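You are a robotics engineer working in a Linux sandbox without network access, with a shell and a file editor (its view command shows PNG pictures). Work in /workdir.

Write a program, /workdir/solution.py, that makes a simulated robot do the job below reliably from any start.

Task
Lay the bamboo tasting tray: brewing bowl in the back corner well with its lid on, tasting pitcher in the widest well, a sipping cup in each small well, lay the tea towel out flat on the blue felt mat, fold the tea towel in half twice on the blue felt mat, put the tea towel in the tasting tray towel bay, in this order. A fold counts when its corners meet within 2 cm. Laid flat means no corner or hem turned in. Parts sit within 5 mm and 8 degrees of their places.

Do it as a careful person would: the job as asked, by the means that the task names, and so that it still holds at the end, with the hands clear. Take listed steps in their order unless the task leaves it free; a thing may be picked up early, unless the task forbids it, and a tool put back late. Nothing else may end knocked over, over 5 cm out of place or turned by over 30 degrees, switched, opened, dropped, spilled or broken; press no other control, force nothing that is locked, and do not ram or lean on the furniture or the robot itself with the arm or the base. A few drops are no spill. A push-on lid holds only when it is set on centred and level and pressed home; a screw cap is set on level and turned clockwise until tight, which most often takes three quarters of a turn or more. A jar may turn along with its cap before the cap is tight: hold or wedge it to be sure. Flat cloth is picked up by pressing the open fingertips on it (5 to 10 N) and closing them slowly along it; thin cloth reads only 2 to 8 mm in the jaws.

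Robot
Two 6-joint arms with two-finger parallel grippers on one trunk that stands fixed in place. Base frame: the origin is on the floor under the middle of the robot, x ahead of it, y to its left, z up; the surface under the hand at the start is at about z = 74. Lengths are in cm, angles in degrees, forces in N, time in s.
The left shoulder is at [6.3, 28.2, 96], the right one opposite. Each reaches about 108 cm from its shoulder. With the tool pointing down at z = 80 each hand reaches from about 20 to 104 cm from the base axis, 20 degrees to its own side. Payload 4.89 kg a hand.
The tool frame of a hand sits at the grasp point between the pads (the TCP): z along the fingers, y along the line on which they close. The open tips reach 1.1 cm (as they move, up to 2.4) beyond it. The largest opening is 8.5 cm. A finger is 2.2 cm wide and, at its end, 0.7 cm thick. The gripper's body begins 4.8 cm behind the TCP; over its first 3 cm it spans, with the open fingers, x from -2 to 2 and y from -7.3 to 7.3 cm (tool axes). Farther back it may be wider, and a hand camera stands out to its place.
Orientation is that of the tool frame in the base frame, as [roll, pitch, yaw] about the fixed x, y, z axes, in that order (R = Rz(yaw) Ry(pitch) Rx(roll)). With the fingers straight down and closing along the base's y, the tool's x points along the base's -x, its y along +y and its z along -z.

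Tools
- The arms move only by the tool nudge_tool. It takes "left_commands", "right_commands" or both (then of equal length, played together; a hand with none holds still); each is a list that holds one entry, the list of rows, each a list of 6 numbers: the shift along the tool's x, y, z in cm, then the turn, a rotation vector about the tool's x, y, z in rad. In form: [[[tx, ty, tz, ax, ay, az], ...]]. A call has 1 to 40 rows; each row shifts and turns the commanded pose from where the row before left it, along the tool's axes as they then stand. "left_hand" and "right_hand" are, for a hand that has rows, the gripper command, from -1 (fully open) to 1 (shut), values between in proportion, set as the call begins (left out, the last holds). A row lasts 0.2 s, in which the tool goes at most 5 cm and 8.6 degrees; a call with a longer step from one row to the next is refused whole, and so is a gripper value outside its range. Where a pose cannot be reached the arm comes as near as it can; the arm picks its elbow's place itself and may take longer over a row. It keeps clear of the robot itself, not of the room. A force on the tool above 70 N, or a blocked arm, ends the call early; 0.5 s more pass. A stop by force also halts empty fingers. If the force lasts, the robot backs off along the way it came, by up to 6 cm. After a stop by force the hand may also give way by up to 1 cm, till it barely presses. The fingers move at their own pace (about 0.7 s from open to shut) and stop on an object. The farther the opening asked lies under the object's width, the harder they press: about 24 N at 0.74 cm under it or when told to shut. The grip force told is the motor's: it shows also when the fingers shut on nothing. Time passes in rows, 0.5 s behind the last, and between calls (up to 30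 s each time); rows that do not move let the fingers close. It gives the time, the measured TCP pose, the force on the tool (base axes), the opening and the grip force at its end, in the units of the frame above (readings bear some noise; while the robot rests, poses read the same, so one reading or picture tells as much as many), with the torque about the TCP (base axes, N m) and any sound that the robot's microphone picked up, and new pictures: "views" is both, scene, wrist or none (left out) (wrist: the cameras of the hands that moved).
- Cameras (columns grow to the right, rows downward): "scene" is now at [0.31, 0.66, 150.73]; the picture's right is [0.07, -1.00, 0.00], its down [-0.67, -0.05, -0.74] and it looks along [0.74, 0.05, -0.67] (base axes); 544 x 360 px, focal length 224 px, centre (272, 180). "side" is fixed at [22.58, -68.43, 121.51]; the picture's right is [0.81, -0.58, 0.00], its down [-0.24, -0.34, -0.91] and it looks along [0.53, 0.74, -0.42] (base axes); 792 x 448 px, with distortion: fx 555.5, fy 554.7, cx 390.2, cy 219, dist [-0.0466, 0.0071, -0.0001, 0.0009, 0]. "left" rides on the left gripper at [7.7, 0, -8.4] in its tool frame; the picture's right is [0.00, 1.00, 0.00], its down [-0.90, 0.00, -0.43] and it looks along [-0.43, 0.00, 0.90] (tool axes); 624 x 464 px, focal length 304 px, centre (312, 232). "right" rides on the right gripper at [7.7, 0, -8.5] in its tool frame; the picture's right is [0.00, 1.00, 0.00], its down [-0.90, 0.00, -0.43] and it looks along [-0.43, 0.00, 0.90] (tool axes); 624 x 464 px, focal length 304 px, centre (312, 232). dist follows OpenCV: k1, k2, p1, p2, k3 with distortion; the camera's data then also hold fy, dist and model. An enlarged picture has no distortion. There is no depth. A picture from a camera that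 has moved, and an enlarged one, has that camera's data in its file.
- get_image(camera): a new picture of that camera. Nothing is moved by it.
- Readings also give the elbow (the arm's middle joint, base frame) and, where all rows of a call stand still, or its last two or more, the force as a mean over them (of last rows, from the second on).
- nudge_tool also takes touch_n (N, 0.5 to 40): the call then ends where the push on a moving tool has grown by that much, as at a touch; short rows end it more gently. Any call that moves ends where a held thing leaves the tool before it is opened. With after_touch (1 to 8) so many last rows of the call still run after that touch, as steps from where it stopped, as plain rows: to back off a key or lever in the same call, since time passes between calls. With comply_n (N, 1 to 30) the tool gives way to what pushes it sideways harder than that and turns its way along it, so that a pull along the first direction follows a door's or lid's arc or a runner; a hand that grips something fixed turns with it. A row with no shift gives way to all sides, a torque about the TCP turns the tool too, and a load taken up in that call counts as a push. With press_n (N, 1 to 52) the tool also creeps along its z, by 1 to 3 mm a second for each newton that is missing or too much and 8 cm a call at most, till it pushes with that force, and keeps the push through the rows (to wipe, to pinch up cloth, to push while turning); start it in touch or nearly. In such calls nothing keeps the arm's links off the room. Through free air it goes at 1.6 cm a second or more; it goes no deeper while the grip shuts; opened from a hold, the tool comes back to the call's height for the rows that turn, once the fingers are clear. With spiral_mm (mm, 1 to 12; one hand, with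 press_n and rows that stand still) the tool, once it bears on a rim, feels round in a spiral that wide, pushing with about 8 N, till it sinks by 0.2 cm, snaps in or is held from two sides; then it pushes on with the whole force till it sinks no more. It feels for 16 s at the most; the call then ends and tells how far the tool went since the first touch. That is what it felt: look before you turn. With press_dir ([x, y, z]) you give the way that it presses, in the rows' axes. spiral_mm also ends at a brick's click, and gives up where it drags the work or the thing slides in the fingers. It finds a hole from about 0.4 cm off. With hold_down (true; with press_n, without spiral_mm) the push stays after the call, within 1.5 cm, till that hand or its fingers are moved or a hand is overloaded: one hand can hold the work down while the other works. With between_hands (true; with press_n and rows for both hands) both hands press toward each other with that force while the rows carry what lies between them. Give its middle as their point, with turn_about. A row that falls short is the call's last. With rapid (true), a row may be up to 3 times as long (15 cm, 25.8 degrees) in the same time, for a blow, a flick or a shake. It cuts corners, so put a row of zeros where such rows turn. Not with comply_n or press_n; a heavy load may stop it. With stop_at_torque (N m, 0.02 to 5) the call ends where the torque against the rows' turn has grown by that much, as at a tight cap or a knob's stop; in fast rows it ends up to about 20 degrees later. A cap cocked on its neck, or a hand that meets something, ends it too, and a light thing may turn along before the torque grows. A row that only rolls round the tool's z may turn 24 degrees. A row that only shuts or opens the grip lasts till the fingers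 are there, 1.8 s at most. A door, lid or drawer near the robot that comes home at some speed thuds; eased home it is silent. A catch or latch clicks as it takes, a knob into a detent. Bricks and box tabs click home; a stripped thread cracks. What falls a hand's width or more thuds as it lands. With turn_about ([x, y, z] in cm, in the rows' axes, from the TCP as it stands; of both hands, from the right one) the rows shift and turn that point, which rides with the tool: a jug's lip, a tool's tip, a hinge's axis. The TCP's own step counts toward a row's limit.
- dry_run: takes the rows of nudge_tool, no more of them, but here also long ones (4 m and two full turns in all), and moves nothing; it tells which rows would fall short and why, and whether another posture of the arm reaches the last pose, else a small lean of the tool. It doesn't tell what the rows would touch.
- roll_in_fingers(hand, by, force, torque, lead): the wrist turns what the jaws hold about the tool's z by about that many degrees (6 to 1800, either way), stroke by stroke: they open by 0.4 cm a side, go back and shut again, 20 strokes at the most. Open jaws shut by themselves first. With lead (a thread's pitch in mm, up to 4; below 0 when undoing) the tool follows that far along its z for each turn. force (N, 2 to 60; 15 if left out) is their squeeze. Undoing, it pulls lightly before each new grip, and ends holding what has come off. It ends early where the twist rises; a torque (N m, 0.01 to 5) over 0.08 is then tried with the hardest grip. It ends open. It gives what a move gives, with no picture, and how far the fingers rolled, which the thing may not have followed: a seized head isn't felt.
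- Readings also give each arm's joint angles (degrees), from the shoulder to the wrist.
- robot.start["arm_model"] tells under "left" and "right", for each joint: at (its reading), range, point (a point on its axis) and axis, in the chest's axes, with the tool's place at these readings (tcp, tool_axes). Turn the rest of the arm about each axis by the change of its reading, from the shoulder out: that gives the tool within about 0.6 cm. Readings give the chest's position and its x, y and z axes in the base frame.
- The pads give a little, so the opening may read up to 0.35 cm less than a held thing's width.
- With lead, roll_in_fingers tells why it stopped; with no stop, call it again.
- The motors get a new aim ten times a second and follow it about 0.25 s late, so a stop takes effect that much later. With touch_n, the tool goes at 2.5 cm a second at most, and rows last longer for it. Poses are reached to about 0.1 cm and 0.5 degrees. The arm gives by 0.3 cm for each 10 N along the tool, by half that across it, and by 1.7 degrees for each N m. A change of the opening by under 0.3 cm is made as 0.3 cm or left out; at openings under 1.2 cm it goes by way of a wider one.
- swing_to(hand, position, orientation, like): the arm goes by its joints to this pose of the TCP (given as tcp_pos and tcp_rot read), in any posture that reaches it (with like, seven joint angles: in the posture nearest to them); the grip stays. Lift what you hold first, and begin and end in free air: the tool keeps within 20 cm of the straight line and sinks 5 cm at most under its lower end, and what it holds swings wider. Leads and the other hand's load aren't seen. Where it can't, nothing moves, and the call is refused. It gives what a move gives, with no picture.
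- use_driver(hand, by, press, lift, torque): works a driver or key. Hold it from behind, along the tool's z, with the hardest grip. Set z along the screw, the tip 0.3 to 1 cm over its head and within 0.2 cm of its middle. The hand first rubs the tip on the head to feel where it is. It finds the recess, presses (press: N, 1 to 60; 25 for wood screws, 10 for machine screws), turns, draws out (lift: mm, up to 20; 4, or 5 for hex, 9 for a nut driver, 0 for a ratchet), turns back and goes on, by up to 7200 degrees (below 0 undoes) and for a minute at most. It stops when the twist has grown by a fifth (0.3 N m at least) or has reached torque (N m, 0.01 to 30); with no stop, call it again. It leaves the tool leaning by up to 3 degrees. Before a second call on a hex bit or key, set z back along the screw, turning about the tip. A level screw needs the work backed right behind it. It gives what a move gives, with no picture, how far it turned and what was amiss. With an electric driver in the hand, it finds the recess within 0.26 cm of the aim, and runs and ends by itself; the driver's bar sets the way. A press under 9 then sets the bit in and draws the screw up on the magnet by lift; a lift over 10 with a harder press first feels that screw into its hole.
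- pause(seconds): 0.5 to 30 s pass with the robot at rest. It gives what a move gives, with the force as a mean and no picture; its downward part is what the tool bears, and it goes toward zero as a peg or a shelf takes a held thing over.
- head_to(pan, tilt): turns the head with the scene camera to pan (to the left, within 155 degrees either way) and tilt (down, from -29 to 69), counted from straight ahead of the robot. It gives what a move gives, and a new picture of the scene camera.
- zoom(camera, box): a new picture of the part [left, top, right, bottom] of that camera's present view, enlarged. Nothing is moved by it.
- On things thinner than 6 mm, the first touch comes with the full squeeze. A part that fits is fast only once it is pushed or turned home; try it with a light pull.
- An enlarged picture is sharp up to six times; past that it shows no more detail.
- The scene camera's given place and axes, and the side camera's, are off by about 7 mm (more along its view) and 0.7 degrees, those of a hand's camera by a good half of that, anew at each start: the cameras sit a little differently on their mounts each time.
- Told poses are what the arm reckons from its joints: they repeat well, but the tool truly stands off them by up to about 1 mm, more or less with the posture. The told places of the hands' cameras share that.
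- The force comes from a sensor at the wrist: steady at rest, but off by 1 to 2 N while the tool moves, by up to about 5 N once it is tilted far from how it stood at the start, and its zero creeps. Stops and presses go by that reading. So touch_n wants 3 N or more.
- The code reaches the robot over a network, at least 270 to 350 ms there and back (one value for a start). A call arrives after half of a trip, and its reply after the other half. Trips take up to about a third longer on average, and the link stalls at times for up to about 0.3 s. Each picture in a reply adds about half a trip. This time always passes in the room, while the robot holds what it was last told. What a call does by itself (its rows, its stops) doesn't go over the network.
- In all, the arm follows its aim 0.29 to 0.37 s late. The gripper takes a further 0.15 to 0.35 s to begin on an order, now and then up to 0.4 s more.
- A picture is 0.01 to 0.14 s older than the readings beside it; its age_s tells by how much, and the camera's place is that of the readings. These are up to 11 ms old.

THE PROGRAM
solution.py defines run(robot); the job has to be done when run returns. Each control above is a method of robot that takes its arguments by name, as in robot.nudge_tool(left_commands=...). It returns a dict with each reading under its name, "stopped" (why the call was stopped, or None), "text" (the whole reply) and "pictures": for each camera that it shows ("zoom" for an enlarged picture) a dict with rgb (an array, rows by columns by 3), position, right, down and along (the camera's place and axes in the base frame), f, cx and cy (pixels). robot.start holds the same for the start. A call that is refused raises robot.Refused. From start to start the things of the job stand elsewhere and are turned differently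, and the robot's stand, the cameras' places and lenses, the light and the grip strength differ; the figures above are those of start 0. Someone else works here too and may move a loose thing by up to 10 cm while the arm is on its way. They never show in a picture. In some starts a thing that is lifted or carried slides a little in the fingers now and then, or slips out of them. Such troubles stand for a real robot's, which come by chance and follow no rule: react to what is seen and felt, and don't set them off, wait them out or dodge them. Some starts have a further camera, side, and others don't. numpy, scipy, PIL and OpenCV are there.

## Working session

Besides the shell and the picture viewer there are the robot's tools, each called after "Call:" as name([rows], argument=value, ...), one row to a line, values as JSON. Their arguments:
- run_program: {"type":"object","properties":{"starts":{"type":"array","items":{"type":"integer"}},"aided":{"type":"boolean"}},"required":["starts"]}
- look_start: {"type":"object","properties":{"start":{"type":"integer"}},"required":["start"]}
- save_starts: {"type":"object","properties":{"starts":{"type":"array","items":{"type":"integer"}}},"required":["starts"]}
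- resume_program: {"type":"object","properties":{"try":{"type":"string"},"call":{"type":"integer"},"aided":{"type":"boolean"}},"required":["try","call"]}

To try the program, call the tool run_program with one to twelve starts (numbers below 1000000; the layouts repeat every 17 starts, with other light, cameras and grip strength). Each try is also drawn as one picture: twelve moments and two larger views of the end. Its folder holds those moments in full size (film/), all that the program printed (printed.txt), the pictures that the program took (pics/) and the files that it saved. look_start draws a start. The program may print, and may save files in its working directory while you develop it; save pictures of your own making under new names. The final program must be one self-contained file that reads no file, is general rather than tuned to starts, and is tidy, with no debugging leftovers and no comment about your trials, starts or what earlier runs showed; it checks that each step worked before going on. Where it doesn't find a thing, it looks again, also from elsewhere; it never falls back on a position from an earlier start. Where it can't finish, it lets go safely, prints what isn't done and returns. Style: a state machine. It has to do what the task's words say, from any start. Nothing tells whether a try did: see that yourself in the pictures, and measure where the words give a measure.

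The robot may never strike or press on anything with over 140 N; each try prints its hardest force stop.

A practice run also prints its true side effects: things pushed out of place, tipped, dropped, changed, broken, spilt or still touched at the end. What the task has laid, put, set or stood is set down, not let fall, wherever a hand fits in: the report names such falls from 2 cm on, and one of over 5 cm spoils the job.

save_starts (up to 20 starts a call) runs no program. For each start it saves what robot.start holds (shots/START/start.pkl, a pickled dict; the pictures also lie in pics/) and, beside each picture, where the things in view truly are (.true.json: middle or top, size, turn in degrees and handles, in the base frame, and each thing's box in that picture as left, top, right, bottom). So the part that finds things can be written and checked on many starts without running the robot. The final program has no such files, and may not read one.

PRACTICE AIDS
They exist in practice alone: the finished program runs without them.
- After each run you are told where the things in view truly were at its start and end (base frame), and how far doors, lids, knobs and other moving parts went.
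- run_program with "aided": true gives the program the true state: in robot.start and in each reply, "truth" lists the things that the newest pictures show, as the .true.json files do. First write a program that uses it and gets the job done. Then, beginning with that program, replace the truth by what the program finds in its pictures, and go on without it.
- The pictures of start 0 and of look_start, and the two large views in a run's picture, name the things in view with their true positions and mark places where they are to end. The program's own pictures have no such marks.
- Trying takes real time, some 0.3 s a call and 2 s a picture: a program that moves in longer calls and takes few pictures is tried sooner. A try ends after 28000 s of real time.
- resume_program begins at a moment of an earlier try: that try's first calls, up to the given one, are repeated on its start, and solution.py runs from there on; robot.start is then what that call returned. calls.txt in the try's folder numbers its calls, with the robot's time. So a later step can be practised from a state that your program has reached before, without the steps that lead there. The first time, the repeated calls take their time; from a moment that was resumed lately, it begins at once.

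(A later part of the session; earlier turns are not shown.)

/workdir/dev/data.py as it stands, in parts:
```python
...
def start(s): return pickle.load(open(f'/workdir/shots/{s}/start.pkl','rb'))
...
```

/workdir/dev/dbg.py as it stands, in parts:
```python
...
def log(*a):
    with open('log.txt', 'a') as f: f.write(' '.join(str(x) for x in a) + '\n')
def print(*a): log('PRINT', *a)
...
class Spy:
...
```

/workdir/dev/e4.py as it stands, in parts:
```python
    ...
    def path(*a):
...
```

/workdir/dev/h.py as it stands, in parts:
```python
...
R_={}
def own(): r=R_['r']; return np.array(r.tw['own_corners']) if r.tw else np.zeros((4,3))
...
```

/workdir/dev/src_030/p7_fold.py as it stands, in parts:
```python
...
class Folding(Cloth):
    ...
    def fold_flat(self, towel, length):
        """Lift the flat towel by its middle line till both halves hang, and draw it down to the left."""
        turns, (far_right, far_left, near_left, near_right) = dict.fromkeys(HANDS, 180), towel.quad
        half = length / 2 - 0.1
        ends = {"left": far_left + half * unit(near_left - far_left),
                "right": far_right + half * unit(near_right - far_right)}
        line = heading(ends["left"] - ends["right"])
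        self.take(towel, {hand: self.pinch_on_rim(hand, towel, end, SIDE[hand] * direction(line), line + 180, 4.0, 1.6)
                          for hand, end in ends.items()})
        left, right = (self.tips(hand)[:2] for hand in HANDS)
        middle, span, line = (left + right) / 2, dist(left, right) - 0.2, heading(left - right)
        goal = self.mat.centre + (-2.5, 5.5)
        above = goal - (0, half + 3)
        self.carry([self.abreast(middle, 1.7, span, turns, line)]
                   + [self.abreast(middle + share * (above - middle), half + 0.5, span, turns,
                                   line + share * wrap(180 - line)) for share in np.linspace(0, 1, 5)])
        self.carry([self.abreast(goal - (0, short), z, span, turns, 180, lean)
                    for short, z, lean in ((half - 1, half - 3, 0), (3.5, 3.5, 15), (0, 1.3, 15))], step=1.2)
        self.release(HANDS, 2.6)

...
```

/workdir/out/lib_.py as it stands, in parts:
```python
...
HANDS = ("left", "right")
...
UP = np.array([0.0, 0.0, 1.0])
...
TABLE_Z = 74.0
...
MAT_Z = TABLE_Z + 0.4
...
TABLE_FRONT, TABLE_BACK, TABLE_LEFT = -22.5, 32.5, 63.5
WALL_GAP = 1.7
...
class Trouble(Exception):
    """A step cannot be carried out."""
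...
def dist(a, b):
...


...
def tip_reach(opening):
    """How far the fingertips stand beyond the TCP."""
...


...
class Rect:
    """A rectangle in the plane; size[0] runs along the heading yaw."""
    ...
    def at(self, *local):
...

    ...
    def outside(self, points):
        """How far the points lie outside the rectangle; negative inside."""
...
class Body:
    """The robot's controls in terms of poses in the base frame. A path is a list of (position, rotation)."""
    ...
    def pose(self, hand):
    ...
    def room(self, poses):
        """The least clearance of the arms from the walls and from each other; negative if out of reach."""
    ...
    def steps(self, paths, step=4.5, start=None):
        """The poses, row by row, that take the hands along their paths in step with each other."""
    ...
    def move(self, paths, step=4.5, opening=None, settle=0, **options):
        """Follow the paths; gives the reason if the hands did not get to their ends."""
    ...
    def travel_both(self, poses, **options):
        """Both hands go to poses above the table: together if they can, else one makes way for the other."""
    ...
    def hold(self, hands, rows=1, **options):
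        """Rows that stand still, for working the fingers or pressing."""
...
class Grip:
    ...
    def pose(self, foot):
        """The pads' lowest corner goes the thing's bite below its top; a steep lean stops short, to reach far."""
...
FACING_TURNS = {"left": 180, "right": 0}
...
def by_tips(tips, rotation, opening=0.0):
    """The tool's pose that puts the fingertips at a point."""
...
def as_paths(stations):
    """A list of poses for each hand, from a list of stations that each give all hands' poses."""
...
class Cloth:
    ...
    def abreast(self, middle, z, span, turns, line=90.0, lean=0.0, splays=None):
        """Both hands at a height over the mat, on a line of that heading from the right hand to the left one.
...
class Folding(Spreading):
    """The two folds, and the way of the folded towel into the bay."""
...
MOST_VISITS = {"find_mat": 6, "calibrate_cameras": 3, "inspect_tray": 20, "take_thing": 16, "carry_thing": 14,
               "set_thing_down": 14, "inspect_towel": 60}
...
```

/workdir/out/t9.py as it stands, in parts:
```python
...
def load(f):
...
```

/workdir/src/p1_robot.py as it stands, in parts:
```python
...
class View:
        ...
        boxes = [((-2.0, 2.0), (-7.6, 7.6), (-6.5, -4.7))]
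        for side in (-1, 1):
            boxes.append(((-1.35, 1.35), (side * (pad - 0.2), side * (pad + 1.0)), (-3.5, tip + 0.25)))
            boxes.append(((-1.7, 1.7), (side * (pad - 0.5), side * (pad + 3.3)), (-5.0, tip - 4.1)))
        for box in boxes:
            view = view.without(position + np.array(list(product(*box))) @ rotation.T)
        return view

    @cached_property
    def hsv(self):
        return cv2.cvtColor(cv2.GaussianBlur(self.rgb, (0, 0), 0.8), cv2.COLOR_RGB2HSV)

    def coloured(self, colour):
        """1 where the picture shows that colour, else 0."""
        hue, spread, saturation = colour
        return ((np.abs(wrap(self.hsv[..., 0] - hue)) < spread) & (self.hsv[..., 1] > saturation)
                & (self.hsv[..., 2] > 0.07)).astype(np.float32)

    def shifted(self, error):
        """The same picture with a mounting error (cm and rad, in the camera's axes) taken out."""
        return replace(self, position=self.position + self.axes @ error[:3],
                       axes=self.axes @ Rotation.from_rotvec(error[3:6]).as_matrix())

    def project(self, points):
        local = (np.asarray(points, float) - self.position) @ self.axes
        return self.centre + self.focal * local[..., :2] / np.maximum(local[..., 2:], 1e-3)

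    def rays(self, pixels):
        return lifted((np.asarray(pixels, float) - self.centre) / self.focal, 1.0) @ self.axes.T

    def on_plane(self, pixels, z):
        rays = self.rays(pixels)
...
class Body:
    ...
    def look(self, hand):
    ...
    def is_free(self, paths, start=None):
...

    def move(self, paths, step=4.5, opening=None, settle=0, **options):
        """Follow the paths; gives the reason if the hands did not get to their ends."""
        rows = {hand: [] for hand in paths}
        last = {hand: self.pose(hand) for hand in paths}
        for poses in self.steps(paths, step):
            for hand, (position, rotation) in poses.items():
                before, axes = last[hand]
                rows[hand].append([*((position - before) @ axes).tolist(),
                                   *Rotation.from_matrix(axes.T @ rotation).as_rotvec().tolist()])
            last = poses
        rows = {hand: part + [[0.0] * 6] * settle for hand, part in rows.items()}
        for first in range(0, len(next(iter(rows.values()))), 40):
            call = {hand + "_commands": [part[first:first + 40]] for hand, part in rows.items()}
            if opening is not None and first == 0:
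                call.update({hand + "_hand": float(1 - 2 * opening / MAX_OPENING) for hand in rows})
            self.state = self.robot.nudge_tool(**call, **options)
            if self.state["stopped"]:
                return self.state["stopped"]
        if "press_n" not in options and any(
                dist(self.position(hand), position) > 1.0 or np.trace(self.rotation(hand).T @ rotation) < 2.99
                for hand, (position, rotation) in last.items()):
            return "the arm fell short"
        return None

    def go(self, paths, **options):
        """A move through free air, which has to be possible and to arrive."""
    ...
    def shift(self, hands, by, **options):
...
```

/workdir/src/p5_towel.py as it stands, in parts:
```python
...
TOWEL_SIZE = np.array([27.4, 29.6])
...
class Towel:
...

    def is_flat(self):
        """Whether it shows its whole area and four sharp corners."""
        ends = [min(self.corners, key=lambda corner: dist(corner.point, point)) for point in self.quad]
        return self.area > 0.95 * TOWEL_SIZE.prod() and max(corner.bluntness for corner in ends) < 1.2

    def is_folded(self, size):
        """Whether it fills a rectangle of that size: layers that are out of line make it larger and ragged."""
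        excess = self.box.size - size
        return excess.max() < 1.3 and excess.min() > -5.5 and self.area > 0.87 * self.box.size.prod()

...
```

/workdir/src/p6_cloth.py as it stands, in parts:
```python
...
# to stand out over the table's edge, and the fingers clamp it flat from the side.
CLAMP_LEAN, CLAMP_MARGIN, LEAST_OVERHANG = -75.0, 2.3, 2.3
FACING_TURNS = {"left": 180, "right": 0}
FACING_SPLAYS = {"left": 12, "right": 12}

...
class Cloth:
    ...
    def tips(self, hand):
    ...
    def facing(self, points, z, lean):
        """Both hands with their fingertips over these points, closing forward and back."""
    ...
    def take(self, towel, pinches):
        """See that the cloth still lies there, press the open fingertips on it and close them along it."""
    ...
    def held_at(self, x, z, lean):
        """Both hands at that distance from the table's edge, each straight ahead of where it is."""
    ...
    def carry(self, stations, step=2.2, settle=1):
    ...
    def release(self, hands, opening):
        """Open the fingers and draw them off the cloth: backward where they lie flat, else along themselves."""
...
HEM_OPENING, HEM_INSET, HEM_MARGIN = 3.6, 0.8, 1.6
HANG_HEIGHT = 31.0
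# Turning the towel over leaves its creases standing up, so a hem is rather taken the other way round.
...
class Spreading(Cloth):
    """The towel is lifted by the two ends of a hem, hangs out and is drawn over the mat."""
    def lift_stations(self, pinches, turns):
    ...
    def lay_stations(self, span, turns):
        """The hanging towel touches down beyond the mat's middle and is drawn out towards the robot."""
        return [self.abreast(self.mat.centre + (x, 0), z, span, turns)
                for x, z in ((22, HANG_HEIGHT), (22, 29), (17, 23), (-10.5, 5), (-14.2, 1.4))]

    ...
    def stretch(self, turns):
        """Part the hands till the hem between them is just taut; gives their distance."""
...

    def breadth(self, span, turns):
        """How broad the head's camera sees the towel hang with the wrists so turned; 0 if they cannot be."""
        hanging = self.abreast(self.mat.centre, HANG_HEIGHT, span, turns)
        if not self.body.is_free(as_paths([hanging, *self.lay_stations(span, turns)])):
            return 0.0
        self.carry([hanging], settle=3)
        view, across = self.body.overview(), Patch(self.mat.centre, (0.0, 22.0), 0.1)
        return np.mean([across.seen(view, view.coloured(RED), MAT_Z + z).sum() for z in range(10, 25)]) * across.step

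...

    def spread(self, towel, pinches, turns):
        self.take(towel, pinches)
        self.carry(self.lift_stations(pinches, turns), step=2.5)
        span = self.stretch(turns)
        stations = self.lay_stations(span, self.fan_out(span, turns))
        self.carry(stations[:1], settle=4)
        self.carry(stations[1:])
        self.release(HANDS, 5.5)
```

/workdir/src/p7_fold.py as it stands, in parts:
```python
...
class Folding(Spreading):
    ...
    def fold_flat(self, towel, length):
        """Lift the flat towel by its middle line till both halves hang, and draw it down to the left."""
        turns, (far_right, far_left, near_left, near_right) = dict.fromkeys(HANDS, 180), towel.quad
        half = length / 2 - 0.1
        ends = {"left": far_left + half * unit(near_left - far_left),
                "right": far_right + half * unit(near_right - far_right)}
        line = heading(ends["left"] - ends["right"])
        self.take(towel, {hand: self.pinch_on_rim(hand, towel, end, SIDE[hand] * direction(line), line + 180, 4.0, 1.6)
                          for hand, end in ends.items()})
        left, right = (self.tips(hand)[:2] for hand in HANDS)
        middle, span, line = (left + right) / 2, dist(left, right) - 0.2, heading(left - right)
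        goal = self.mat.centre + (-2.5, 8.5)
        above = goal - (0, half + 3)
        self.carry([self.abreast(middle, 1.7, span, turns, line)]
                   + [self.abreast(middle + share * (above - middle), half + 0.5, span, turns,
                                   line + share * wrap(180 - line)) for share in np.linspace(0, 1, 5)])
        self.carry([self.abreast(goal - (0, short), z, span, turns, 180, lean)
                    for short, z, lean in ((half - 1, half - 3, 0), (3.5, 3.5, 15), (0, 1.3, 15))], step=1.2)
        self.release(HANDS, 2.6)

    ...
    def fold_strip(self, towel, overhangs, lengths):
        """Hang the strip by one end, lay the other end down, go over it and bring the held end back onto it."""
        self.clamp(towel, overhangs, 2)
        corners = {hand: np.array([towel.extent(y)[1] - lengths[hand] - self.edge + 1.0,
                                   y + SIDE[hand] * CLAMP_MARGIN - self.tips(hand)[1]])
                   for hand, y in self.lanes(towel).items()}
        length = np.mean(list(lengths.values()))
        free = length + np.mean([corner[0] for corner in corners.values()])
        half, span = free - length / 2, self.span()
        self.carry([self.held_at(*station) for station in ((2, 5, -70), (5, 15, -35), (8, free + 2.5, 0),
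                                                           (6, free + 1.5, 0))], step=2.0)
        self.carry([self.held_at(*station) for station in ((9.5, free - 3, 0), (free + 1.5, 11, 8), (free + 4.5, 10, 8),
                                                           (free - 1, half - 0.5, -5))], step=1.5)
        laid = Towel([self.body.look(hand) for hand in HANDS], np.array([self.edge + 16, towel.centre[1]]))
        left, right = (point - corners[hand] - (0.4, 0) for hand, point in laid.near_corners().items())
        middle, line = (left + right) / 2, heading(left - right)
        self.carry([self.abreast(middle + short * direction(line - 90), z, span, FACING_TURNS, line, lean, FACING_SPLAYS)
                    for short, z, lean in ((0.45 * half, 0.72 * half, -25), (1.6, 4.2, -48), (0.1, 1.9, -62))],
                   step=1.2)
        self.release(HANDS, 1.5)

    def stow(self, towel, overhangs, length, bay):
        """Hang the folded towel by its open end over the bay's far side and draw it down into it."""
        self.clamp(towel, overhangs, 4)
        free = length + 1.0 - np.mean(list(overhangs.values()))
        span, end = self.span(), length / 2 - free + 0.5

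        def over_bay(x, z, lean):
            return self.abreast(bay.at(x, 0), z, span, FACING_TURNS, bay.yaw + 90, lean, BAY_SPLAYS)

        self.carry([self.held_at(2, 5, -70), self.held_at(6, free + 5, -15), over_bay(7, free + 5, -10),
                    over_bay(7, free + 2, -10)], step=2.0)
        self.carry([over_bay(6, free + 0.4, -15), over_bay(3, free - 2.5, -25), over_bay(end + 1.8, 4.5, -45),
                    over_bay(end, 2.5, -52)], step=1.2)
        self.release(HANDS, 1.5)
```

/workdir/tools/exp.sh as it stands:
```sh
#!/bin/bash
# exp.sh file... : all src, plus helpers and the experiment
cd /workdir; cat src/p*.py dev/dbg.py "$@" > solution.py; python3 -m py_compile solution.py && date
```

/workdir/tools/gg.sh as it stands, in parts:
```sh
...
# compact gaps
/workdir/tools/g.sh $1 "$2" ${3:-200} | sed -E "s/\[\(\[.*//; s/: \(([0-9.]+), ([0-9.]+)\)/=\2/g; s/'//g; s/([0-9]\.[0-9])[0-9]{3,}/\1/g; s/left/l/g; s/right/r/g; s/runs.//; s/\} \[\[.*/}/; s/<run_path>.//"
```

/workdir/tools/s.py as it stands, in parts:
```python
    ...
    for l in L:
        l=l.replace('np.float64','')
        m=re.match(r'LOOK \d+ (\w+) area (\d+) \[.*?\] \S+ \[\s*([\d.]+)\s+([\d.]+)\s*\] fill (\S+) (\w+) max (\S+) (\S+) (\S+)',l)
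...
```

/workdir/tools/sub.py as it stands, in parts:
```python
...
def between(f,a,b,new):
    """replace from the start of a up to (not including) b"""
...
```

```bash
cd /workdir && sed -n '/def clamp/,/def held_at/p' dev/src_030/p7*.py dev/src_030/p6*.py; grep -n "^[A-Z_, ]* =" dev/src_030/p7*.py; grep -n "CLAMP" -B5 runs/030_start0/log.txt | cut -c1-220; python3 - <<'E'
import pickle
s=pickle.load(open('/workdir/shots/0/start.pkl','rb'))
print(s['arm_model']['left']); print([k for k in s]); print(s['text'][:200])
E
```

```text
    def clamp(self, towel, lengths, least_thickness):
        """Bring the lower fingers up under the overhanging end and shut; gives where its corners lie from the tips."""
        body, lanes, overhangs = self.body, self.lanes(towel), self.overhangs(towel, lengths)
        depth = np.clip(max(overhangs.values()), 3.5, 5.0)
        opening = depth + 2.5

        def lower_tips(x, z, lean=CLAMP_LEAN):
            points = {hand: np.array([self.edge + x, y]) for hand, y in lanes.items()}
            poses = {}
            for hand, (position, rotation) in self.facing(points, TABLE_Z - MAT_Z + z, lean).items():
                upward = rotation[:, 1] * np.sign(rotation[2, 1])
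                poses[hand] = by_tips(position + tip_reach(0.0) * rotation[:, 2] + opening / 2 * upward, rotation, opening)
            return poses

        body.travel_both(lower_tips(-4.6, 10.0, CLAMP_LEAN / 2), opening=opening)
        body.go(as_paths([lower_tips(-4.8, 0.0), lower_tips(-3.8, -depth)]), step=3.0)
        body.move(as_paths([lower_tips(-0.55, -depth), lower_tips(-0.55, 0.9)]), step=1.0, touch_n=8)
        body.hold(HANDS, rows=2, opening=0.0)
        if min(body.opening(hand) for hand in HANDS) < least_thickness:
            self.release(HANDS, opening)
            raise Trouble("the fingers did not catch all layers")
        return {hand: np.array([1.0 - overhang, lanes[hand] + SIDE[hand] * CLAMP_MARGIN - self.tips(hand)[1]])
                for hand, overhang in overhangs.items()}

    def held_at(self, x, z, lean):
6:STRIP_OVERHANG, SQUARE_OVERHANG, OVERHANG_SHORTFALL = 3.4, 4.7, 1.2
7:CLAMP_LEAN, CLAMP_MARGIN = -75.0, 2.3
8:PUSH_LEAN = -15.0
9:CLAMP_TURNS = {"left": 180, "right": 0}
10:CLAMP_SPLAYS = {"left": 12, "right": 12}
12:BAY_SPLAYS = {"left": 4, "right": 20}
272-  [219 t=442.4 718s n=8 ] l [53.63, -0.16, 73.86] F[0.0, 0.5, -0.1] w=6.0 g=0.1 r [53.69, -10.84, 73.8] F[0.5, 0.9, -2.1] w=6.03 g=0.0 
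273-  [220 t=446.5 727s n=9 {'touch_n': 8}] l [56.9, -0.23, 78.2] F[-0.1, 0.2, -0.7] w=6.0 g=0.0 r [56.9, -10.87, 78.19] F[0.6, 0.7, -2.3] w=6.03 g=0.0 
274-      tw [[55.7, -12.6, 75.5], [83.0, -12.0, 74.5], [83.5, -11.9, 74.7], [56.4, -12.9, 75.5]] 76.2 0.51
275-  [221 t=449.0 738s n=2 ] l [56.9, -0.24, 78.21] F[-0.4, 0.5, -0.6] w=0.23 g=23.5 r [56.92, -10.82, 78.25] F[0.1, 1.0, -2.5] w=0.29 g=24.3 
276-      tw [[57.4, -12.4, 78.0], [83.0, -12.0, 74.5], [83.5, -11.9, 74.7], [58.1, -12.5, 78.0]] 78.4 0.48
277:CLAMP [0.23, 0.29] {'left': 2.96, 'right': 2.86} [27.7 28. ] before [[57.4, -12.4, 78.0], [83.0, -12.0, 74.5], [83.5, -11.9, 74.7], [58.1, -12.5, 78.0]]
--
309-  [242 t=501.0 917s n=8 ] l [54.19, 0.63, 72.93] F[0.4, 0.8, 0.2] w=7.51 g=0.1 r [54.28, -9.95, 72.93] F[0.8, 1.6, -2.1] w=7.48 g=0.0 
310-  [243 t=505.7 929s n=10 {'touch_n': 8}] l [57.48, 0.82, 78.91] F[-0.4, 0.6, -0.8] w=7.51 g=0.1 r [57.47, -10.05, 78.86] F[0.2, 1.6, -3.2] w=7.51 g=0.0 
311-      tw [[55.7, -11.5, 75.5], [55.8, -11.7, 76.3], [55.8, -11.7, 76.1], [55.3, -11.7, 77.3]] 77.3 0.23
312-  [244 t=508.1 940s n=2 ] l [57.49, 0.83, 78.92] F[0.1, 1.3, -0.9] w=0.41 g=24.3 r [57.47, -10.05, 78.87] F[0.1, 1.6, -2.7] w=0.43 g=24.3 
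313-      tw [[56.2, -11.4, 79.0], [57.6, -11.7, 78.7], [57.6, -11.7, 78.6], [57.1, -11.6, 79.1]] 79.5 0.21
314:CLAMP [0.41, 0.43] {'left': 4.97, 'right': 4.97} [14.3 14.2] before [[56.2, -11.4, 79.0], [57.6, -11.7, 78.7], [57.6, -11.7, 78.6], [57.1, -11.6, 79.1]]
{'at': [-1.43, 21.87, 0.0, 82.46, 104.35, 89.97, -1.43], 'range': [[-170.0, 170.0], [-95.0, 112.0], [0.0, 0.0], [2.0, 164.0], [-66.0, 273.0], [-170.0, 170.0], [-175.0, 175.0]], 'point': [[6.0, 42.0, 0.0], [6.35, 28.2, 0.0], [6.35, 28.2, 0.0], [21.84, 41.7, 39.44], [59.81, 42.65, 29.74], [60.13, 29.95, 29.74], [70.13, 30.19, 19.75]], 'axis': [[0.0, 0.0, -1.0], [-0.025, 0.9997, 0.0], [0.0, 0.0, 0.0], [-0.025, 0.9997, 0.0], [0.025, -0.9997, 0.0], [0.9997, 0.025, 0.0004], [-0.0004, 0.0005, 1.0]], 'slides': [False, False, False, False, False, False, False], 'tcp': [70.14, 30.19, 5.54], 'tool_axes': [[-1.0, 0.0, -0.0004], [0.0, 1.0, -0.0005], [0.0004, -0.0005, -1.0]]}
['stopped', 'text', 'time_s', 'left_tcp_pos', 'left_tcp_rot', 'left_ft_force', 'left_moment', 'left_grip_width', 'left_finger_force', 'left_joint angles', 'left_elbow', 'right_tcp_pos', 'right_tcp_rot', 'right_ft_force', 'right_moment', 'right_grip_width', 'right_finger_force', 'right_joint angles', 'right_elbow', 'chest position', 'chest axes', 'head pan, tilt', 'pictures', 'arm_model']
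time_s: 0.0
left_tcp_pos: [70.15, 30.19, 101.57]
left_tcp_rot: [180.0, 0.0, -180.0]
left_ft_force: [0.0, 0.0, 0.0]
left_moment: [0.0, 0.0, 0.0]
left_grip_width: 8.53
left_finger_force: 0.1
left_joint 
```

```bash
cd /workdir && cat > dev/x2.py <<'E'
def run(robot):
    r=R_['r']=Spy(robot); b=Body(r); mat=Rect(np.array([81,-5.5]),0.,np.array([36.,35.])); b.walls=mat.centre+(TABLE_BACK,TABLE_LEFT)+WALL_GAP; s=Folding(b,mat)
    def lower_tips(yc,span,x,z,lean,splay,opening=6.0):
        P=s.abreast(np.array([s.edge+x,yc]),TABLE_Z-MAT_Z+z,span,FACING_TURNS,90,lean,dict(left=splay,right=splay)); poses={}
        for hand,(position,rotation) in P.items():
            upward=rotation[:,1]*np.sign(rotation[2,1]); poses[hand]=by_tips(position+tip_reach(0.0)*rotation[:,2]+opening/2*upward,rotation,opening)
        return poses
    def dry(stations):
        rows={h:[] for h in HANDS}; last={h:b.pose(h) for h in HANDS}
        for poses in b.steps(as_paths(stations),3.0):
            for h,(p,R) in poses.items():
                p0,A=last[h]; rows[h].append([*((p-p0)@A).tolist(),*Rotation.from_matrix(A.T@R).as_rotvec().tolist()])
            last=poses
        return robot.dry_run(**{h+'_commands':[rows[h]] for h in HANDS})['text']
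    for yc in (-9,-5,-2,2):
        b.travel_both(lower_tips(yc,10,-4.6,10,-37.5,12),opening=6.0)
        for span in (9,10,11.5):
          for lean,splay in ((-75,12),(-75,18),(-68,12),(-68,18)):
            st=[lower_tips(yc,span,-4.8,0,lean,splay),lower_tips(yc,span,-3.8,-4.5,lean,splay),lower_tips(yc,span,-.55,-4.5,lean,splay)]
            log('DRY',yc,span,lean,splay,[round(b.room(p),1) for p in st],dry(st).replace('\n',' | ')[:420])
    for yc,span,splay in ((-2,10,12),(-2,10,18),(-5,10,12)):
        b.travel_both(lower_tips(yc,span,-4.6,10,-37.5,splay),opening=6.0)
        st=[lower_tips(yc,span,-4.8,0,-75,splay),lower_tips(yc,span,-3.8,-3.5,-75,splay)]
        log('MOVE',yc,span,splay,b.move(as_paths(st),step=3.0),[b.position(h)-st[-1][h][0] for h in HANDS],b.state['left_joint angles'],b.state['right_joint angles'])
        b.hold(HANDS,rows=3); log(' ',[b.position(h)-st[-1][h][0] for h in HANDS])
        log('MOVE2',b.move(as_paths(st[-1:]),step=1.0),[b.position(h)-st[-1][h][0] for h in HANDS])
        b.move(as_paths([lower_tips(yc,span,-5,0,-75,splay),lower_tips(yc,span,-4.6,10,-37.5,splay)]))
E
tools/exp.sh dev/h.py dev/x2.py
```

```text
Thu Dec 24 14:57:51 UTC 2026
```

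Call:
run_program(starts=[2], aided=true)

```text
start 2: the program ran to its end; ended at 51 s after 67 calls; force stops 0; side effects: none; picture: runs/034_start2/film.png
truly, at the start (base frame, cm): bamboo tasting tray middle [74.0, 32.7, 75.1], turned -86.0 degrees; brewing bowl middle [93.2, 45.3, 76.4], turned 11.0 degrees; tasting pitcher middle [94.6, 27.7, 76.4], turned -10.0 degrees; sipping cup middle [90.8, 19.5, 75.4], turned -14.0 degrees; sipping cup middle [101.0, 17.4, 75.4], turned 21.0 degrees; brewing bowl lid middle [96.8, 35.9, 75.3], turned 2.0 degrees; tea towel middle [77.4, -31.9, 75.4], its own corners [[80.0, -33.5, 74.1], [85.5, -37.3, 74.1], [72.6, -39.1, 74.1], [66.9, -22.2, 74.7]], 37% lying open; blue felt mat top [81.0, -5.5, 74.4], turned -90.0 degrees; tasting tray towel bay top [74.4, 25.9, 74.6], turned -86.0 degrees
truly, at the end (base frame, cm): bamboo tasting tray middle [74.0, 32.7, 75.1], turned -86.0 degrees; brewing bowl middle [93.2, 45.3, 76.4], turned 11.0 degrees; tasting pitcher middle [94.6, 27.7, 76.4], turned -10.0 degrees; sipping cup middle [90.8, 19.5, 75.4], turned -14.0 degrees; sipping cup middle [101.0, 17.4, 75.4], turned 21.0 degrees; brewing bowl lid middle [96.8, 35.9, 75.3], turned 2.0 degrees; tea towel middle [77.4, -31.9, 75.4], its own corners [[80.0, -33.5, 74.1], [85.5, -37.3, 74.1], [72.6, -39.1, 74.1], [66.9, -22.2, 74.7]], 37% lying open; blue felt mat top [81.0, -5.5, 74.4], turned -90.0 degrees; tasting tray towel bay top [74.4, 25.9, 74.6], turned -86.0 degrees
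```

```bash
cd /workdir && grep -E "^DRY|^MOVE|^  \[a" runs/034_start2/log.txt | sed 's/np.float64//g' | cut -c1-330
```

```text
DRY -9 9 -75 12 [5.7, 5.7, 5.7] right hand would fall short: row 8 (row 8: joint 4 at its end (1 is at the shoulder); short by 1.2 cm and 0.0 degrees; another posture of the arm reaches the last pose)
DRY -9 9 -75 18 [8.3, 8.3, 8.3] right hand would fall short: row 6, 8 (row 6: joint 4 at its end (1 is at the shoulder); short by 0.5 cm and 2.0 degrees; another posture of the arm reaches the last pose)
DRY -9 9 -68 12 [5.7, 5.7, 5.7] every row is in reach
DRY -9 9 -68 18 [8.3, 8.3, 8.3] every row is in reach
DRY -9 10 -75 12 [6.7, 6.7, 6.7] right hand would fall short: row 7 (row 7: joint 4 at its end (1 is at the shoulder); short by 1.2 cm and 1.0 degrees; another posture of the arm reaches the last pose)
DRY -9 10 -75 18 [9.3, 9.3, 9.3] right hand would fall short: row 6, 8 (row 6: joint 4 at its end (1 is at the shoulder); short by 0.6 cm and 2.0 degrees; another posture of the arm reaches the last pose)
DRY -9 10 -68 12 [6.7, 6.7, 6.7] every row is in reach
DRY -9 10 -68 18 [9.3, 9.3, 9.3] every row is in reach
DRY -9 11.5 -75 12 [8.2, 8.2, 8.2] right hand would fall short: row 8 (row 8: joint 4 at its end (1 is at the shoulder); short by 1.2 cm and 1.0 degrees; another posture of the arm reaches the last pose)
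DRY -9 11.5 -75 18 [10.8, 10.8, 10.8] right hand would fall short: row 6, 8 (row 6: joint 4 at its end (1 is at the shoulder); short by 0.8 cm and 3.0 degrees; another posture of the arm reaches the last pose)
DRY -9 11.5 -68 12 [8.2, 8.2, 8.2] every row is in reach
DRY -9 11.5 -68 18 [10.8, 10.8, 10.8] every row is in reach
DRY -5 9 -75 12 [5.7, 5.7, 5.7] every row is in reach
DRY -5 9 -75 18 [8.3, 8.3, 8.3] every row is in reach
DRY -5 9 -68 12 [5.7, 5.7, 5.7] every row is in reach
DRY -5 9 -68 18 [8.3, 8.3, 8.3] every row is in reach
DRY -5 10 -75 12 [6.7, 6.7, 6.7] every row is in reach
DRY -5 10 -75 18 [9.3, 9.3, 9.3] every row is in reach
DRY -5 10 -68 12 [6.7, 6.7, 6.7] every row is in reach
DRY -5 10 -68 18 [9.3, 9.3, 9.3] every row is in reach
DRY -5 11.5 -75 12 [8.2, 8.2, 8.2] every row is in reach
DRY -5 11.5 -75 18 [10.8, 10.8, 10.8] every row is in reach
DRY -5 11.5 -68 12 [8.2, 8.2, 8.2] every row is in reach
DRY -5 11.5 -68 18 [10.8, 10.8, 10.8] every row is in reach
DRY -2 9 -75 12 [5.7, 5.1, 5.7] left hand would fall short: row 7, 8 (row 7: the arm would meet the other arm; short by 1.4 cm and 0.0 degrees; another posture of the arm reaches the last pose)
DRY -2 9 -75 18 [8.3, 8.3, 8.3] every row is in reach
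DRY -2 9 -68 12 [5.7, 5.7, 5.7] every row is in reach
DRY -2 9 -68 18 [8.3, 8.3, 8.3] every row is in reach
DRY -2 10 -75 12 [6.7, 5.6, 6.7] left hand would fall short: row 8 (row 8: the arm would meet the other arm; short by 1.6 cm and 0.0 degrees; another posture of the arm reaches the last pose)
DRY -2 10 -75 18 [9.3, 9.3, 9.3] every row is in reach
DRY -2 10 -68 12 [6.7, 6.7, 6.7] every row is in reach
DRY -2 10 -68 18 [9.3, 9.3, 9.3] every row is in reach
DRY -2 11.5 -75 12 [7.5, 6.5, 8.2] every row is in reach
DRY -2 11.5 -75 18 [10.8, 10.5, 10.8] every row is in reach
DRY -2 11.5 -68 12 [8.2, 8.2, 8.2] every row is in reach
DRY -2 11.5 -68 18 [10.8, 10.8, 10.8] every row is in reach
DRY 2 9 -75 12 [5.7, 5.1, 5.7] left hand would fall short: row 7, 8 (row 7: the arm would meet the other arm; short by 1.7 cm and 0.0 degrees; another posture of the arm reaches the last pose) | right hand would fall short: row 7, 8 (row 7: the arm would meet the other arm; short by 1.1 cm and 0.0 degrees; another posture of the
DRY 2 9 -75 18 [8.3, 8.3, 8.3] every row is in reach
DRY 2 9 -68 12 [5.7, 5.7, 5.7] every row is in reach
DRY 2 9 -68 18 [8.3, 8.3, 8.3] every row is in reach
DRY 2 10 -75 12 [6.7, 5.6, 6.7] right hand would fall short: row 8 (row 8: the arm would meet the other arm; short by 1.6 cm and 0.0 degrees; another posture of the arm reaches the last pose)
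DRY 2 10 -75 18 [9.3, 9.3, 9.3] every row is in reach
DRY 2 10 -68 12 [6.7, 6.7, 6.7] every row is in reach
DRY 2 10 -68 18 [9.3, 9.3, 9.3] every row is in reach
DRY 2 11.5 -75 12 [7.5, 6.5, 8.2] every row is in reach
DRY 2 11.5 -75 18 [10.8, 10.5, 10.8] every row is in reach
DRY 2 11.5 -68 12 [8.2, 8.2, 8.2] every row is in reach
DRY 2 11.5 -68 18 [10.8, 10.8, 10.8] every row is in reach
MOVE -2 10 12 None [array([-0.1 ,  0.02,  0.31]), array([-0.05,  0.02, -0.04])] [34.8, 71.1, 0.0, 114.0, 259.2, 111.4, -80.9] [29.7, 72.3, 0.0, 117.8, 264.8, 106.8, -82.5]
  [array([-0.1 ,  0.04,  0.3 ]), array([-0.05,  0.02, -0.04])]
MOVE2 None [array([-0.1, -0. ,  0.2]), array([0.03, 0.01, 0.03])]
MOVE -2 10 18 None [array([-0.  ,  0.01,  0.03]), array([-0.06, -0.04, -0.02])] [30.8, 72.1, 0.0, 115.6, 262.9, 101.5, -82.2] [25.3, 73.1, 0.0, 119.5, 268.3, 96.4, -83.5]
  [array([-0.  ,  0.01,  0.05]), array([-0.06, -0.03, -0.02])]
MOVE2 None [array([-0.02, -0.  ,  0.04]), array([-0.07, -0.03, -0.02])]
MOVE -5 10 12 None [array([0.07, 0.02, 0.03]), array([0.01, 0.04, 0.06])] [38.2, 71.4, 0.0, 109.8, 255.0, 115.2, -79.9] [25.4, 72.9, 0.0, 120.8, 268.8, 102.7, -83.6]
  [array([0.07, 0.02, 0.02]), array([-0.  ,  0.03,  0.05])]
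MOVE2 None [array([0.07, 0.02, 0.02]), array([ 0.01,  0.04, -0.05])]
```

```bash
cd /workdir; python3 - <<'E'
import re,glob,ast,numpy as np
np.set_printoptions(precision=2,suppress=True,linewidth=200)
rows=[]
for run in ('027','029','030','032','033'):
  for d in sorted(glob.glob(f'runs/{run}_start*')):
    L=open(d+'/log.txt').read().replace('np.float64','').split('\n')
    i=next((k for k,l in enumerate(L) if "'press_n': 7" in l and ' r [' in l),None)
    if i is None: continue
    P=[np.array(ast.literal_eval(x)) for x in re.findall(r' [lr] (\[[^\]]*\])',L[i])]
    took=next((l for l in L[i:] if l.startswith('TOOK') or l.startswith('PRINT')),'')
    lk=next((l for l in L[i:] if l.startswith('LOOK')),None)
    if not lk: continue
    O=np.array(ast.literal_eval(lk[lk.index('[['):]))
    rows.append((round(np.linalg.norm((O[3]-O[0])[:2]),1),d[5:],P[0],P[1],round(np.linalg.norm((O[3]-O[2])[:2]),1),O[3,2],re.search(r'area \d+',lk)[0],took[:50]))
for r in sorted(rows,key=lambda r:r[0]): print(*r)
E
ls runs/033_start0/v_*
```

```text
16.8 033_start7 [ 67.17 -23.8   76.67] [ 72.19 -41.39  76.5 ] 18.4 74.5 area 287 PRINT spread_towel: the fingers did not catch the 
27.4 033_start11 [ 67.22 -23.69  76.76] [ 72.28 -41.48  76.44] 25.3 74.5 area 789 TOOK [(0.2, 19.4), (0.2, 19.9)]
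27.5 033_start3 [ 67.21 -23.62  76.68] [ 72.27 -41.37  76.48] 24.7 74.5 area 613 TOOK [(0.15, 30.6), (0.24, 30.7)]
27.6 033_start5 [ 67.32 -23.66  76.78] [ 72.37 -41.49  76.51] 25.1 74.5 area 789 TOOK [(0.19, 30.8), (0.16, 30.2)]
27.7 027_start11 [ 67.56 -23.84  76.73] [ 72.57 -41.13  76.48] 26.7 74.5 area 724 TOOK [(0.2, 19.9), (0.2, 19.9)]
27.9 027_start5 [ 67.79 -23.89  76.7 ] [ 72.49 -40.99  76.55] 26.0 75.0 area 795 TOOK [(0.24, 30.4), (0.19, 31.2)]
27.9 032_start5 [ 67.75 -23.88  76.71] [ 72.77 -41.38  76.56] 26.1 74.6 area 803 TOOK [(0.24, 30.6), (0.16, 31.0)]
28.0 030_start7 [ 67.63 -23.87  76.74] [ 72.53 -41.06  76.5 ] 24.0 76.3 area 787 TOOK [(0.2, 23.9), (0.17, 24.2)]
28.1 033_start4 [ 67.76 -23.64  76.77] [ 72.57 -40.94  76.45] 25.9 74.5 area 793 TOOK [(0.25, 24.4), (0.19, 23.6)]
28.2 029_start4 [ 67.72 -23.68  76.78] [ 72.55 -40.93  76.45] 22.9 74.5 area 708 TOOK [(0.25, 23.6), (0.15, 23.2)]
28.2 029_start5 [ 67.85 -23.76  76.77] [ 72.86 -41.25  76.54] 24.7 74.9 area 778 TOOK [(0.24, 30.6), (0.19, 31.0)]
28.2 029_start8 [ 67.69 -23.82  76.75] [ 72.63 -41.09  76.48] 25.9 75.0 area 791 TOOK [(0.22, 25.6), (0.14, 25.9)]
28.2 030_start1 [ 67.83 -23.81  76.77] [ 72.83 -40.97  76.5 ] 26.7 74.9 area 792 TOOK [(0.24, 21.5), (0.17, 20.3)]
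28.2 032_start4 [ 67.72 -23.72  76.79] [ 72.5  -40.94  76.5 ] 26.7 75.0 area 806 TOOK [(0.25, 23.9), (0.19, 23.7)]
28.3 030_start2 [ 67.7  -23.79  76.68] [ 72.6  -41.14  76.5 ] 26.1 74.5 area 793 TOOK [(0.23, 36.1), (0.16, 35.9)]
28.3 030_start5 [ 67.77 -23.79  76.79] [ 72.78 -41.25  76.55] 26.6 74.8 area 781 TOOK [(0.24, 31.8), (0.16, 30.5)]
28.3 032_start1 [ 67.75 -23.85  76.78] [ 72.73 -41.08  76.54] 25.8 76.0 area 797 TOOK [(0.24, 20.9), (0.19, 20.7)]
28.4 027_start1 [ 67.82 -23.82  76.76] [ 72.88 -40.99  76.47] 26.0 74.8 area 790 TOOK [(0.24, 21.0), (0.19, 21.3)]
28.4 027_start8 [ 67.77 -23.89  76.71] [ 72.56 -41.09  76.49] 25.1 75.8 area 794 TOOK [(0.25, 26.1), (0.14, 25.8)]
28.4 030_start8 [ 67.75 -23.72  76.76] [ 72.65 -41.06  76.48] 26.0 74.7 area 791 TOOK [(0.25, 26.1), (0.14, 25.6)]
28.5 027_start4 [ 67.73 -23.72  76.77] [ 72.45 -40.9   76.44] 25.8 74.6 area 793 TOOK [(0.25, 24.3), (0.19, 24.3)]
28.5 029_start1 [ 67.84 -23.83  76.78] [ 72.84 -41.06  76.51] 26.0 74.7 area 786 TOOK [(0.24, 20.8), (0.17, 20.8)]
28.5 032_start2 [ 67.76 -23.81  76.7 ] [ 72.69 -41.09  76.47] 25.5 74.7 area 788 TOOK [(0.23, 35.6), (0.16, 35.9)]
28.5 032_start9 [ 67.58 -23.82  76.81] [ 72.63 -41.08  76.44] 26.1 74.8 area 798 TOOK [(0.21, 30.8), (0.16, 30.6)]
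28.7 033_start9 [ 67.2  -23.69  76.8 ] [ 72.23 -41.41  76.42] 25.0 74.7 area 800 TOOK [(0.21, 31.0), (0.16, 30.8)]
28.9 032_start10 [ 67.5  -24.04  76.69] [ 72.62 -41.26  76.4 ] 26.4 75.1 area 807 TOOK [(0.21, 42.3), (0.15, 42.8)]
29.0 033_start10 [ 67.54 -24.02  76.68] [ 72.64 -41.26  76.41] 26.2 74.8 area 799 TOOK [(0.21, 43.6), (0.15, 42.0)]
29.1 030_start3 [ 67.65 -23.81  76.65] [ 72.61 -41.07  76.46] 26.3 74.8 area 802 TOOK [(0.21, 30.6), (0.15, 30.5)]
29.1 033_start1 [ 67.41 -23.72  76.85] [ 72.51 -41.39  76.46] 25.8 75.8 area 801 TOOK [(0.17, 20.7), (0.19, 20.9)]
29.2 027_start3 [ 67.62 -23.86  76.65] [ 72.6  -41.05  76.48] 26.6 74.7 area 804 TOOK [(0.21, 30.6), (0.15, 30.8)]
29.3 029_start2 [ 67.59 -23.83  76.67] [ 72.52 -41.02  76.48] 21.6 75.2 area 717 TOOK [(0.16, 36.3), (0.16, 35.9)]
29.4 027_start9 [ 67.58 -23.67  76.79] [ 72.48 -40.97  76.4 ] 25.7 75.4 area 803 TOOK [(0.21, 31.1), (0.16, 31.2)]
29.4 033_start8 [ 67.62 -23.86  76.76] [ 72.54 -41.01  76.48] 25.6 74.6 area 795 TOOK [(0.22, 26.1), (0.14, 25.8)]
29.5 027_start7 [ 67.58 -23.93  76.67] [ 72.54 -41.2   76.48] 26.5 74.6 area 743 TOOK [(0.2, 23.3), (0.17, 23.9)]
29.5 029_start3 [ 67.6  -23.81  76.63] [ 72.45 -41.08  76.45] 26.1 74.7 area 800 TOOK [(0.21, 30.8), (0.15, 30.6)]
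29.5 030_start10 [ 67.62 -23.91  76.71] [ 72.61 -41.    76.39] 26.6 74.7 area 802 TOOK [(0.21, 42.4), (0.15, 42.6)]
29.5 032_start0 [ 67.76 -23.83  76.73] [ 72.67 -41.1   76.54] 25.9 75.9 area 804 TOOK [(0.2, 23.6), (0.2, 23.8)]
29.5 033_start0 [ 67.66 -23.89  76.68] [ 72.62 -41.11  76.53] 26.1 74.5 area 801 TOOK [(0.2, 23.6), (0.2, 24.2)]
29.5 033_start6 [ 67.65 -23.89  76.8 ] [ 72.45 -41.    76.49] 26.3 74.5 area 804 TOOK [(0.2, 42.4), (0.15, 43.2)]
29.6 027_start2 [ 67.62 -23.8   76.69] [ 72.35 -40.92  76.47] 25.5 74.8 area 781 TOOK [(0.16, 35.6), (0.16, 35.8)]
29.6 029_start0 [ 67.65 -23.9   76.68] [ 72.64 -41.07  76.49] 26.9 74.5 area 788 TOOK [(0.2, 23.9), (0.17, 23.8)]
29.6 029_start10 [ 67.52 -24.02  76.72] [ 72.61 -41.28  76.41] 26.0 74.8 area 802 TOOK [(0.21, 42.8), (0.15, 43.2)]
29.6 029_start6 [ 67.65 -23.87  76.77] [ 72.53 -41.06  76.48] 26.6 74.5 area 801 TOOK [(0.15, 42.7), (0.15, 43.6)]
29.6 030_start4 [ 67.67 -23.82  76.75] [ 72.5  -40.92  76.44] 21.2 74.5 area 672 TOOK [(0.19, 23.5), (0.19, 23.3)]
29.6 030_start6 [ 67.71 -23.82  76.81] [ 72.54 -41.2   76.47] 21.5 74.5 area 780 TOOK [(0.2, 43.2), (0.15, 42.8)]
29.6 032_start6 [ 67.65 -23.84  76.79] [ 72.62 -41.15  76.49] 25.5 74.5 area 791 TOOK [(0.2, 42.6), (0.15, 42.5)]
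29.7 027_start0 [ 67.71 -23.9   76.69] [ 72.61 -41.1   76.53] 26.8 74.5 area 807 TOOK [(0.2, 24.1), (0.17, 24.2)]
29.7 027_start10 [ 67.57 -23.9   76.73] [ 72.62 -41.09  76.39] 26.5 74.7 area 735 TOOK [(0.15, 42.9), (0.15, 43.0)]
29.7 032_start3 [ 67.57 -23.82  76.62] [ 72.63 -41.16  76.45] 21.5 74.7 area 720 TOOK [(0.21, 31.4), (0.15, 30.7)]
29.7 033_start2 [ 67.68 -23.89  76.65] [ 72.58 -41.03  76.49] 26.5 74.6 area 801 TOOK [(0.2, 35.7), (0.16, 35.9)]
29.8 027_start6 [ 67.7  -23.84  76.8 ] [ 72.52 -41.18  76.48] 25.0 74.5 area 714 TOOK [(0.15, 42.6), (0.15, 42.6)]
29.8 029_start11 [ 67.68 -23.85  76.74] [ 72.46 -41.16  76.45] 22.9 74.6 area 785 TOOK [(0.2, 20.0), (0.2, 20.0)]
29.8 029_start7 [ 67.67 -23.91  76.68] [ 72.49 -41.15  76.47] 21.8 74.5 area 708 TOOK [(0.2, 24.1), (0.17, 24.1)]
29.8 029_start9 [ 67.64 -23.86  76.75] [ 72.49 -40.96  76.42] 24.4 74.5 area 713 TOOK [(0.16, 31.0), (0.16, 30.8)]
29.8 030_start0 [ 67.68 -23.91  76.71] [ 72.61 -41.15  76.53] 26.4 74.5 area 806 TOOK [(0.2, 23.9), (0.17, 23.4)]
29.8 030_start9 [ 67.58 -23.86  76.8 ] [ 72.65 -40.99  76.42] 26.4 74.5 area 791 TOOK [(0.16, 30.9), (0.16, 30.9)]
29.8 032_start11 [ 67.59 -23.93  76.69] [ 72.36 -41.06  76.42] 26.8 74.6 area 797 TOOK [(0.2, 20.1), (0.2, 19.9)]
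29.8 032_start7 [ 67.69 -23.93  76.66] [ 72.6  -41.14  76.45] 26.8 74.5 area 813 TOOK [(0.2, 24.1), (0.17, 23.7)]
29.8 032_start8 [ 67.65 -23.92  76.72] [ 72.69 -41.12  76.48] 26.4 74.6 area 805 TOOK [(0.22, 26.1), (0.14, 25.9)]
runs/033_start0/v_037_spread_towel.png
runs/033_start0/v_069_fold_once.png
runs/033_start0/v_085_slide_strip.png
runs/033_start0/v_094_slide_strip.png
runs/033_start0/v_103_slide_strip.png
runs/033_start0/v_112_slide_strip.png
runs/033_start0/v_121_slide_strip.png
runs/033_start0/v_130_slide_strip.png
runs/033_start0/v_139_slide_strip.png
runs/033_start0/v_148_slide_strip.png
runs/033_start0/v_157_slide_strip.png
runs/033_start0/v_166_slide_strip.png
runs/033_start0/v_175_slide_strip.png
runs/033_start0/v_184_slide_strip.png
runs/033_start0/v_193_slide_strip.png
```

```bash
cd /workdir && cat > /tmp/ed.py <<'E'
import sys; sys.path.insert(0,'/workdir/tools'); from sub import *
between('src/p6_cloth.py','    def breadth(self','    def spread(self','')
between('src/p6_cloth.py','    def spread(self',None,'''    def pat(self, points):
        """Press the shut fingertips on the creases at these points."""
        body = self.body
        body.travel_both(self.facing(points, 3.5, 0.0), opening=0.0, settle=2)
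        body.move(as_paths([self.facing(points, 0.0, 0.0)]), step=0.5, touch_n=6)
        body.hold(HANDS, rows=3, press_n=10)
        body.shift(HANDS, 5 * UP, step=1.5)

    def spread(self, towel, pinches, turns):
        self.take(towel, pinches)
        self.carry(self.lift_stations(pinches, turns), step=2.5)
        stations = self.lay_stations(self.stretch(turns), turns)
        self.carry(stations[:1], settle=10)
        self.carry(stations[1:])
        self.release(HANDS, 5.5)
''')
sub('src/p6_cloth.py','''        return [self.abreast(self.mat.centre + (x, 0), z, span, turns)
                for x, z in ((22, HANG_HEIGHT), (22, 29), (17, 23), (-10.5, 5), (-14.2, 1.4))]''','''        return [self.abreast(self.mat.centre + (x, 0), z, span, turns, lean=lean) for x, z, lean in
                ((22, HANG_HEIGHT, 0), (22, 29, 0), (17, 23, 0), (-10.5, 5, 0), (-14.2, 1.4, LAY_LEAN))]''')
sub('src/p6_cloth.py','HANG_HEIGHT = 31.0','HANG_HEIGHT, LAY_LEAN = 31.0, 0.0')
sub('src/p7_fold.py','(-2.5, 8.5)','(-2.5, 5.5)')
between('src/p1_robot.py','    def move(self, paths','        for first in range','''    def rows(self, paths, step):
        """Each hand's steps along its path as shifts and turns in the tool's axes."""
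        rows = {hand: [] for hand in paths}
        last = {hand: self.pose(hand) for hand in paths}
        for poses in self.steps(paths, step):
            for hand, (position, rotation) in poses.items():
                before, axes = last[hand]
                rows[hand].append([*((position - before) @ axes).tolist(),
                                   *Rotation.from_matrix(axes.T @ rotation).as_rotvec().tolist()])
            last = poses
        return rows

    def allows(self, paths):
        """Whether the robot itself finds a short way within its joints' ranges and clear of its own body."""
        call = {hand + "_commands": [part] for hand, part in self.rows(paths, 3.0).items()}
        return self.is_free(paths) and "fall short" not in self.robot.dry_run(**call)["text"]

    def move(self, paths, step=4.5, opening=None, settle=0, **options):
        """Follow the paths; gives the reason if the hands did not get to their ends."""
        rows = {hand: part + [[0.0] * 6] * settle for hand, part in self.rows(paths, step).items()}
        last = {hand: path[-1] if path else self.pose(hand) for hand, path in paths.items()}
''')
sub('src/p6_cloth.py','CLAMP_LEAN, CLAMP_MARGIN, LEAST_OVERHANG = -75.0, 2.3, 2.3','CLAMP_LEANS, CLAMP_MARGIN, LEAST_OVERHANG = (-75, -70, -65, -60, -54), 2.3, 2.3')
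sub('src/p6_cloth.py','def lower_tips(x, z, lean=CLAMP_LEAN):','def lower_tips(x, z, lean):')
between('src/p6_cloth.py','        body.travel_both(lower_tips(-4.6','        body.hold(HANDS, rows=2, opening=0.0)\n        if min','''        body.travel_both(lower_tips(-4.6, 10.0, -37), opening=opening)
        ways = ([lower_tips(x, z, lean) for x, z in ((-4.8, 0.0), (-3.8, -depth), (-0.55, -depth), (-0.55, 0.9))]
                for lean in CLAMP_LEANS)
        way = next((way for way in ways if body.allows(as_paths(way))), None)
        if way is None:
            raise Trouble("the hands cannot get under the towel")
        body.go(as_paths(way[:2]), step=3.0)
        body.move(as_paths(way[2:]), step=1.0, touch_n=8)
''')
sub('src/p6_cloth.py','FACING_SPLAYS = {"left": 12, "right": 12}','FACING_SPLAYS = {"left": 14, "right": 14}')
sub('src/p7_fold.py','(2, 5, -70), (5, 15','(2, 5, -60), (5, 15')
sub('src/p7_fold.py','self.held_at(2, 5, -70), self.held_at(6, free','self.held_at(2, 5, -60), self.held_at(6, free')
between('src/p5_towel.py','    def is_flat(self):','    def is_folded','''    @cached_property
    def dent(self):
        """How far the outline falls back, at a side or a corner, from the rectangle that its sides follow."""
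        def rect(p):
            return Rect(p[:2], p[2], p[3:])

        box = rect(least_squares(lambda p: rect(p).outside(self.outline), np.r_[self.box.centre, self.box.yaw, self.box.size],
                                 loss="cauchy", f_scale=0.15).x)
        corners = [box.at(*box.size / 2 * signs) for signs in product((-1, 1), repeat=2)]
        return max(-box.outside(self.outline).min(), *(np.linalg.norm(self.outline - corner, axis=1).min() for corner in corners))

    def is_flat(self):
        """Whether it shows its whole area, with no corner or hem turned in."""
        return self.area > 0.95 * TOWEL_SIZE.prod() and self.dent < 1.95

''')
E
python3 /tmp/ed.py; cat > dev/x.py <<'E'
SKIP_TRAY=True
MOST_VISITS.update(spread_towel=3,slide_strip=3,fold_again=3,push_square=3,stow_square=3)
def shape(n):
    R_['j'].body.look('right'); O=own(); tw=R_['r'].tw
    log('NOTE','%s[%.1f %.1f %.1f z%.1f %.1f top%.1f %d]'%(n,dist(O[3,:2],O[0,:2]),dist(O[2,:2],O[1,:2]),dist(O[3,:2],O[2,:2]),O[3,2]-74.5,O[2,2]-74.5,tw['top_z']-74.5,100*tw['lies_open']))
def variant(v,j):
    global LAY_LEAN
    LAY_LEAN=(0,20,35)[v%3]; log('VARIANT',LAY_LEAN)
    def spread(s,towel,pinches,turns):
        s.take(towel,pinches); s.carry(s.lift_stations(pinches,turns),step=2.5)
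        st=s.lay_stations(s.stretch(turns),turns); s.carry(st[:1],settle=10); s.carry(st[1:])
        pts={h:s.tips(h)[:2]+(0.0,0) for h in HANDS}; log('PTS',pts)
        s.release(HANDS,5.5); shape('rel'); 
        if v<6:
            s.body.travel_both(s.facing({h:p+(-9,0) for h,p in pts.items()},6,-45),opening=8.5)
            for h in HANDS: cv2.imwrite('j_rel_%s.png'%h,(s.body.look(h).rgb[...,::-1]*255).clip(0,255))
        s.pat(pts); shape('pat')
    Spreading.spread=spread
E
tools/exp.sh dev/h.py dev/x.py
```

```text
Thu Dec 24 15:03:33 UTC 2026
```

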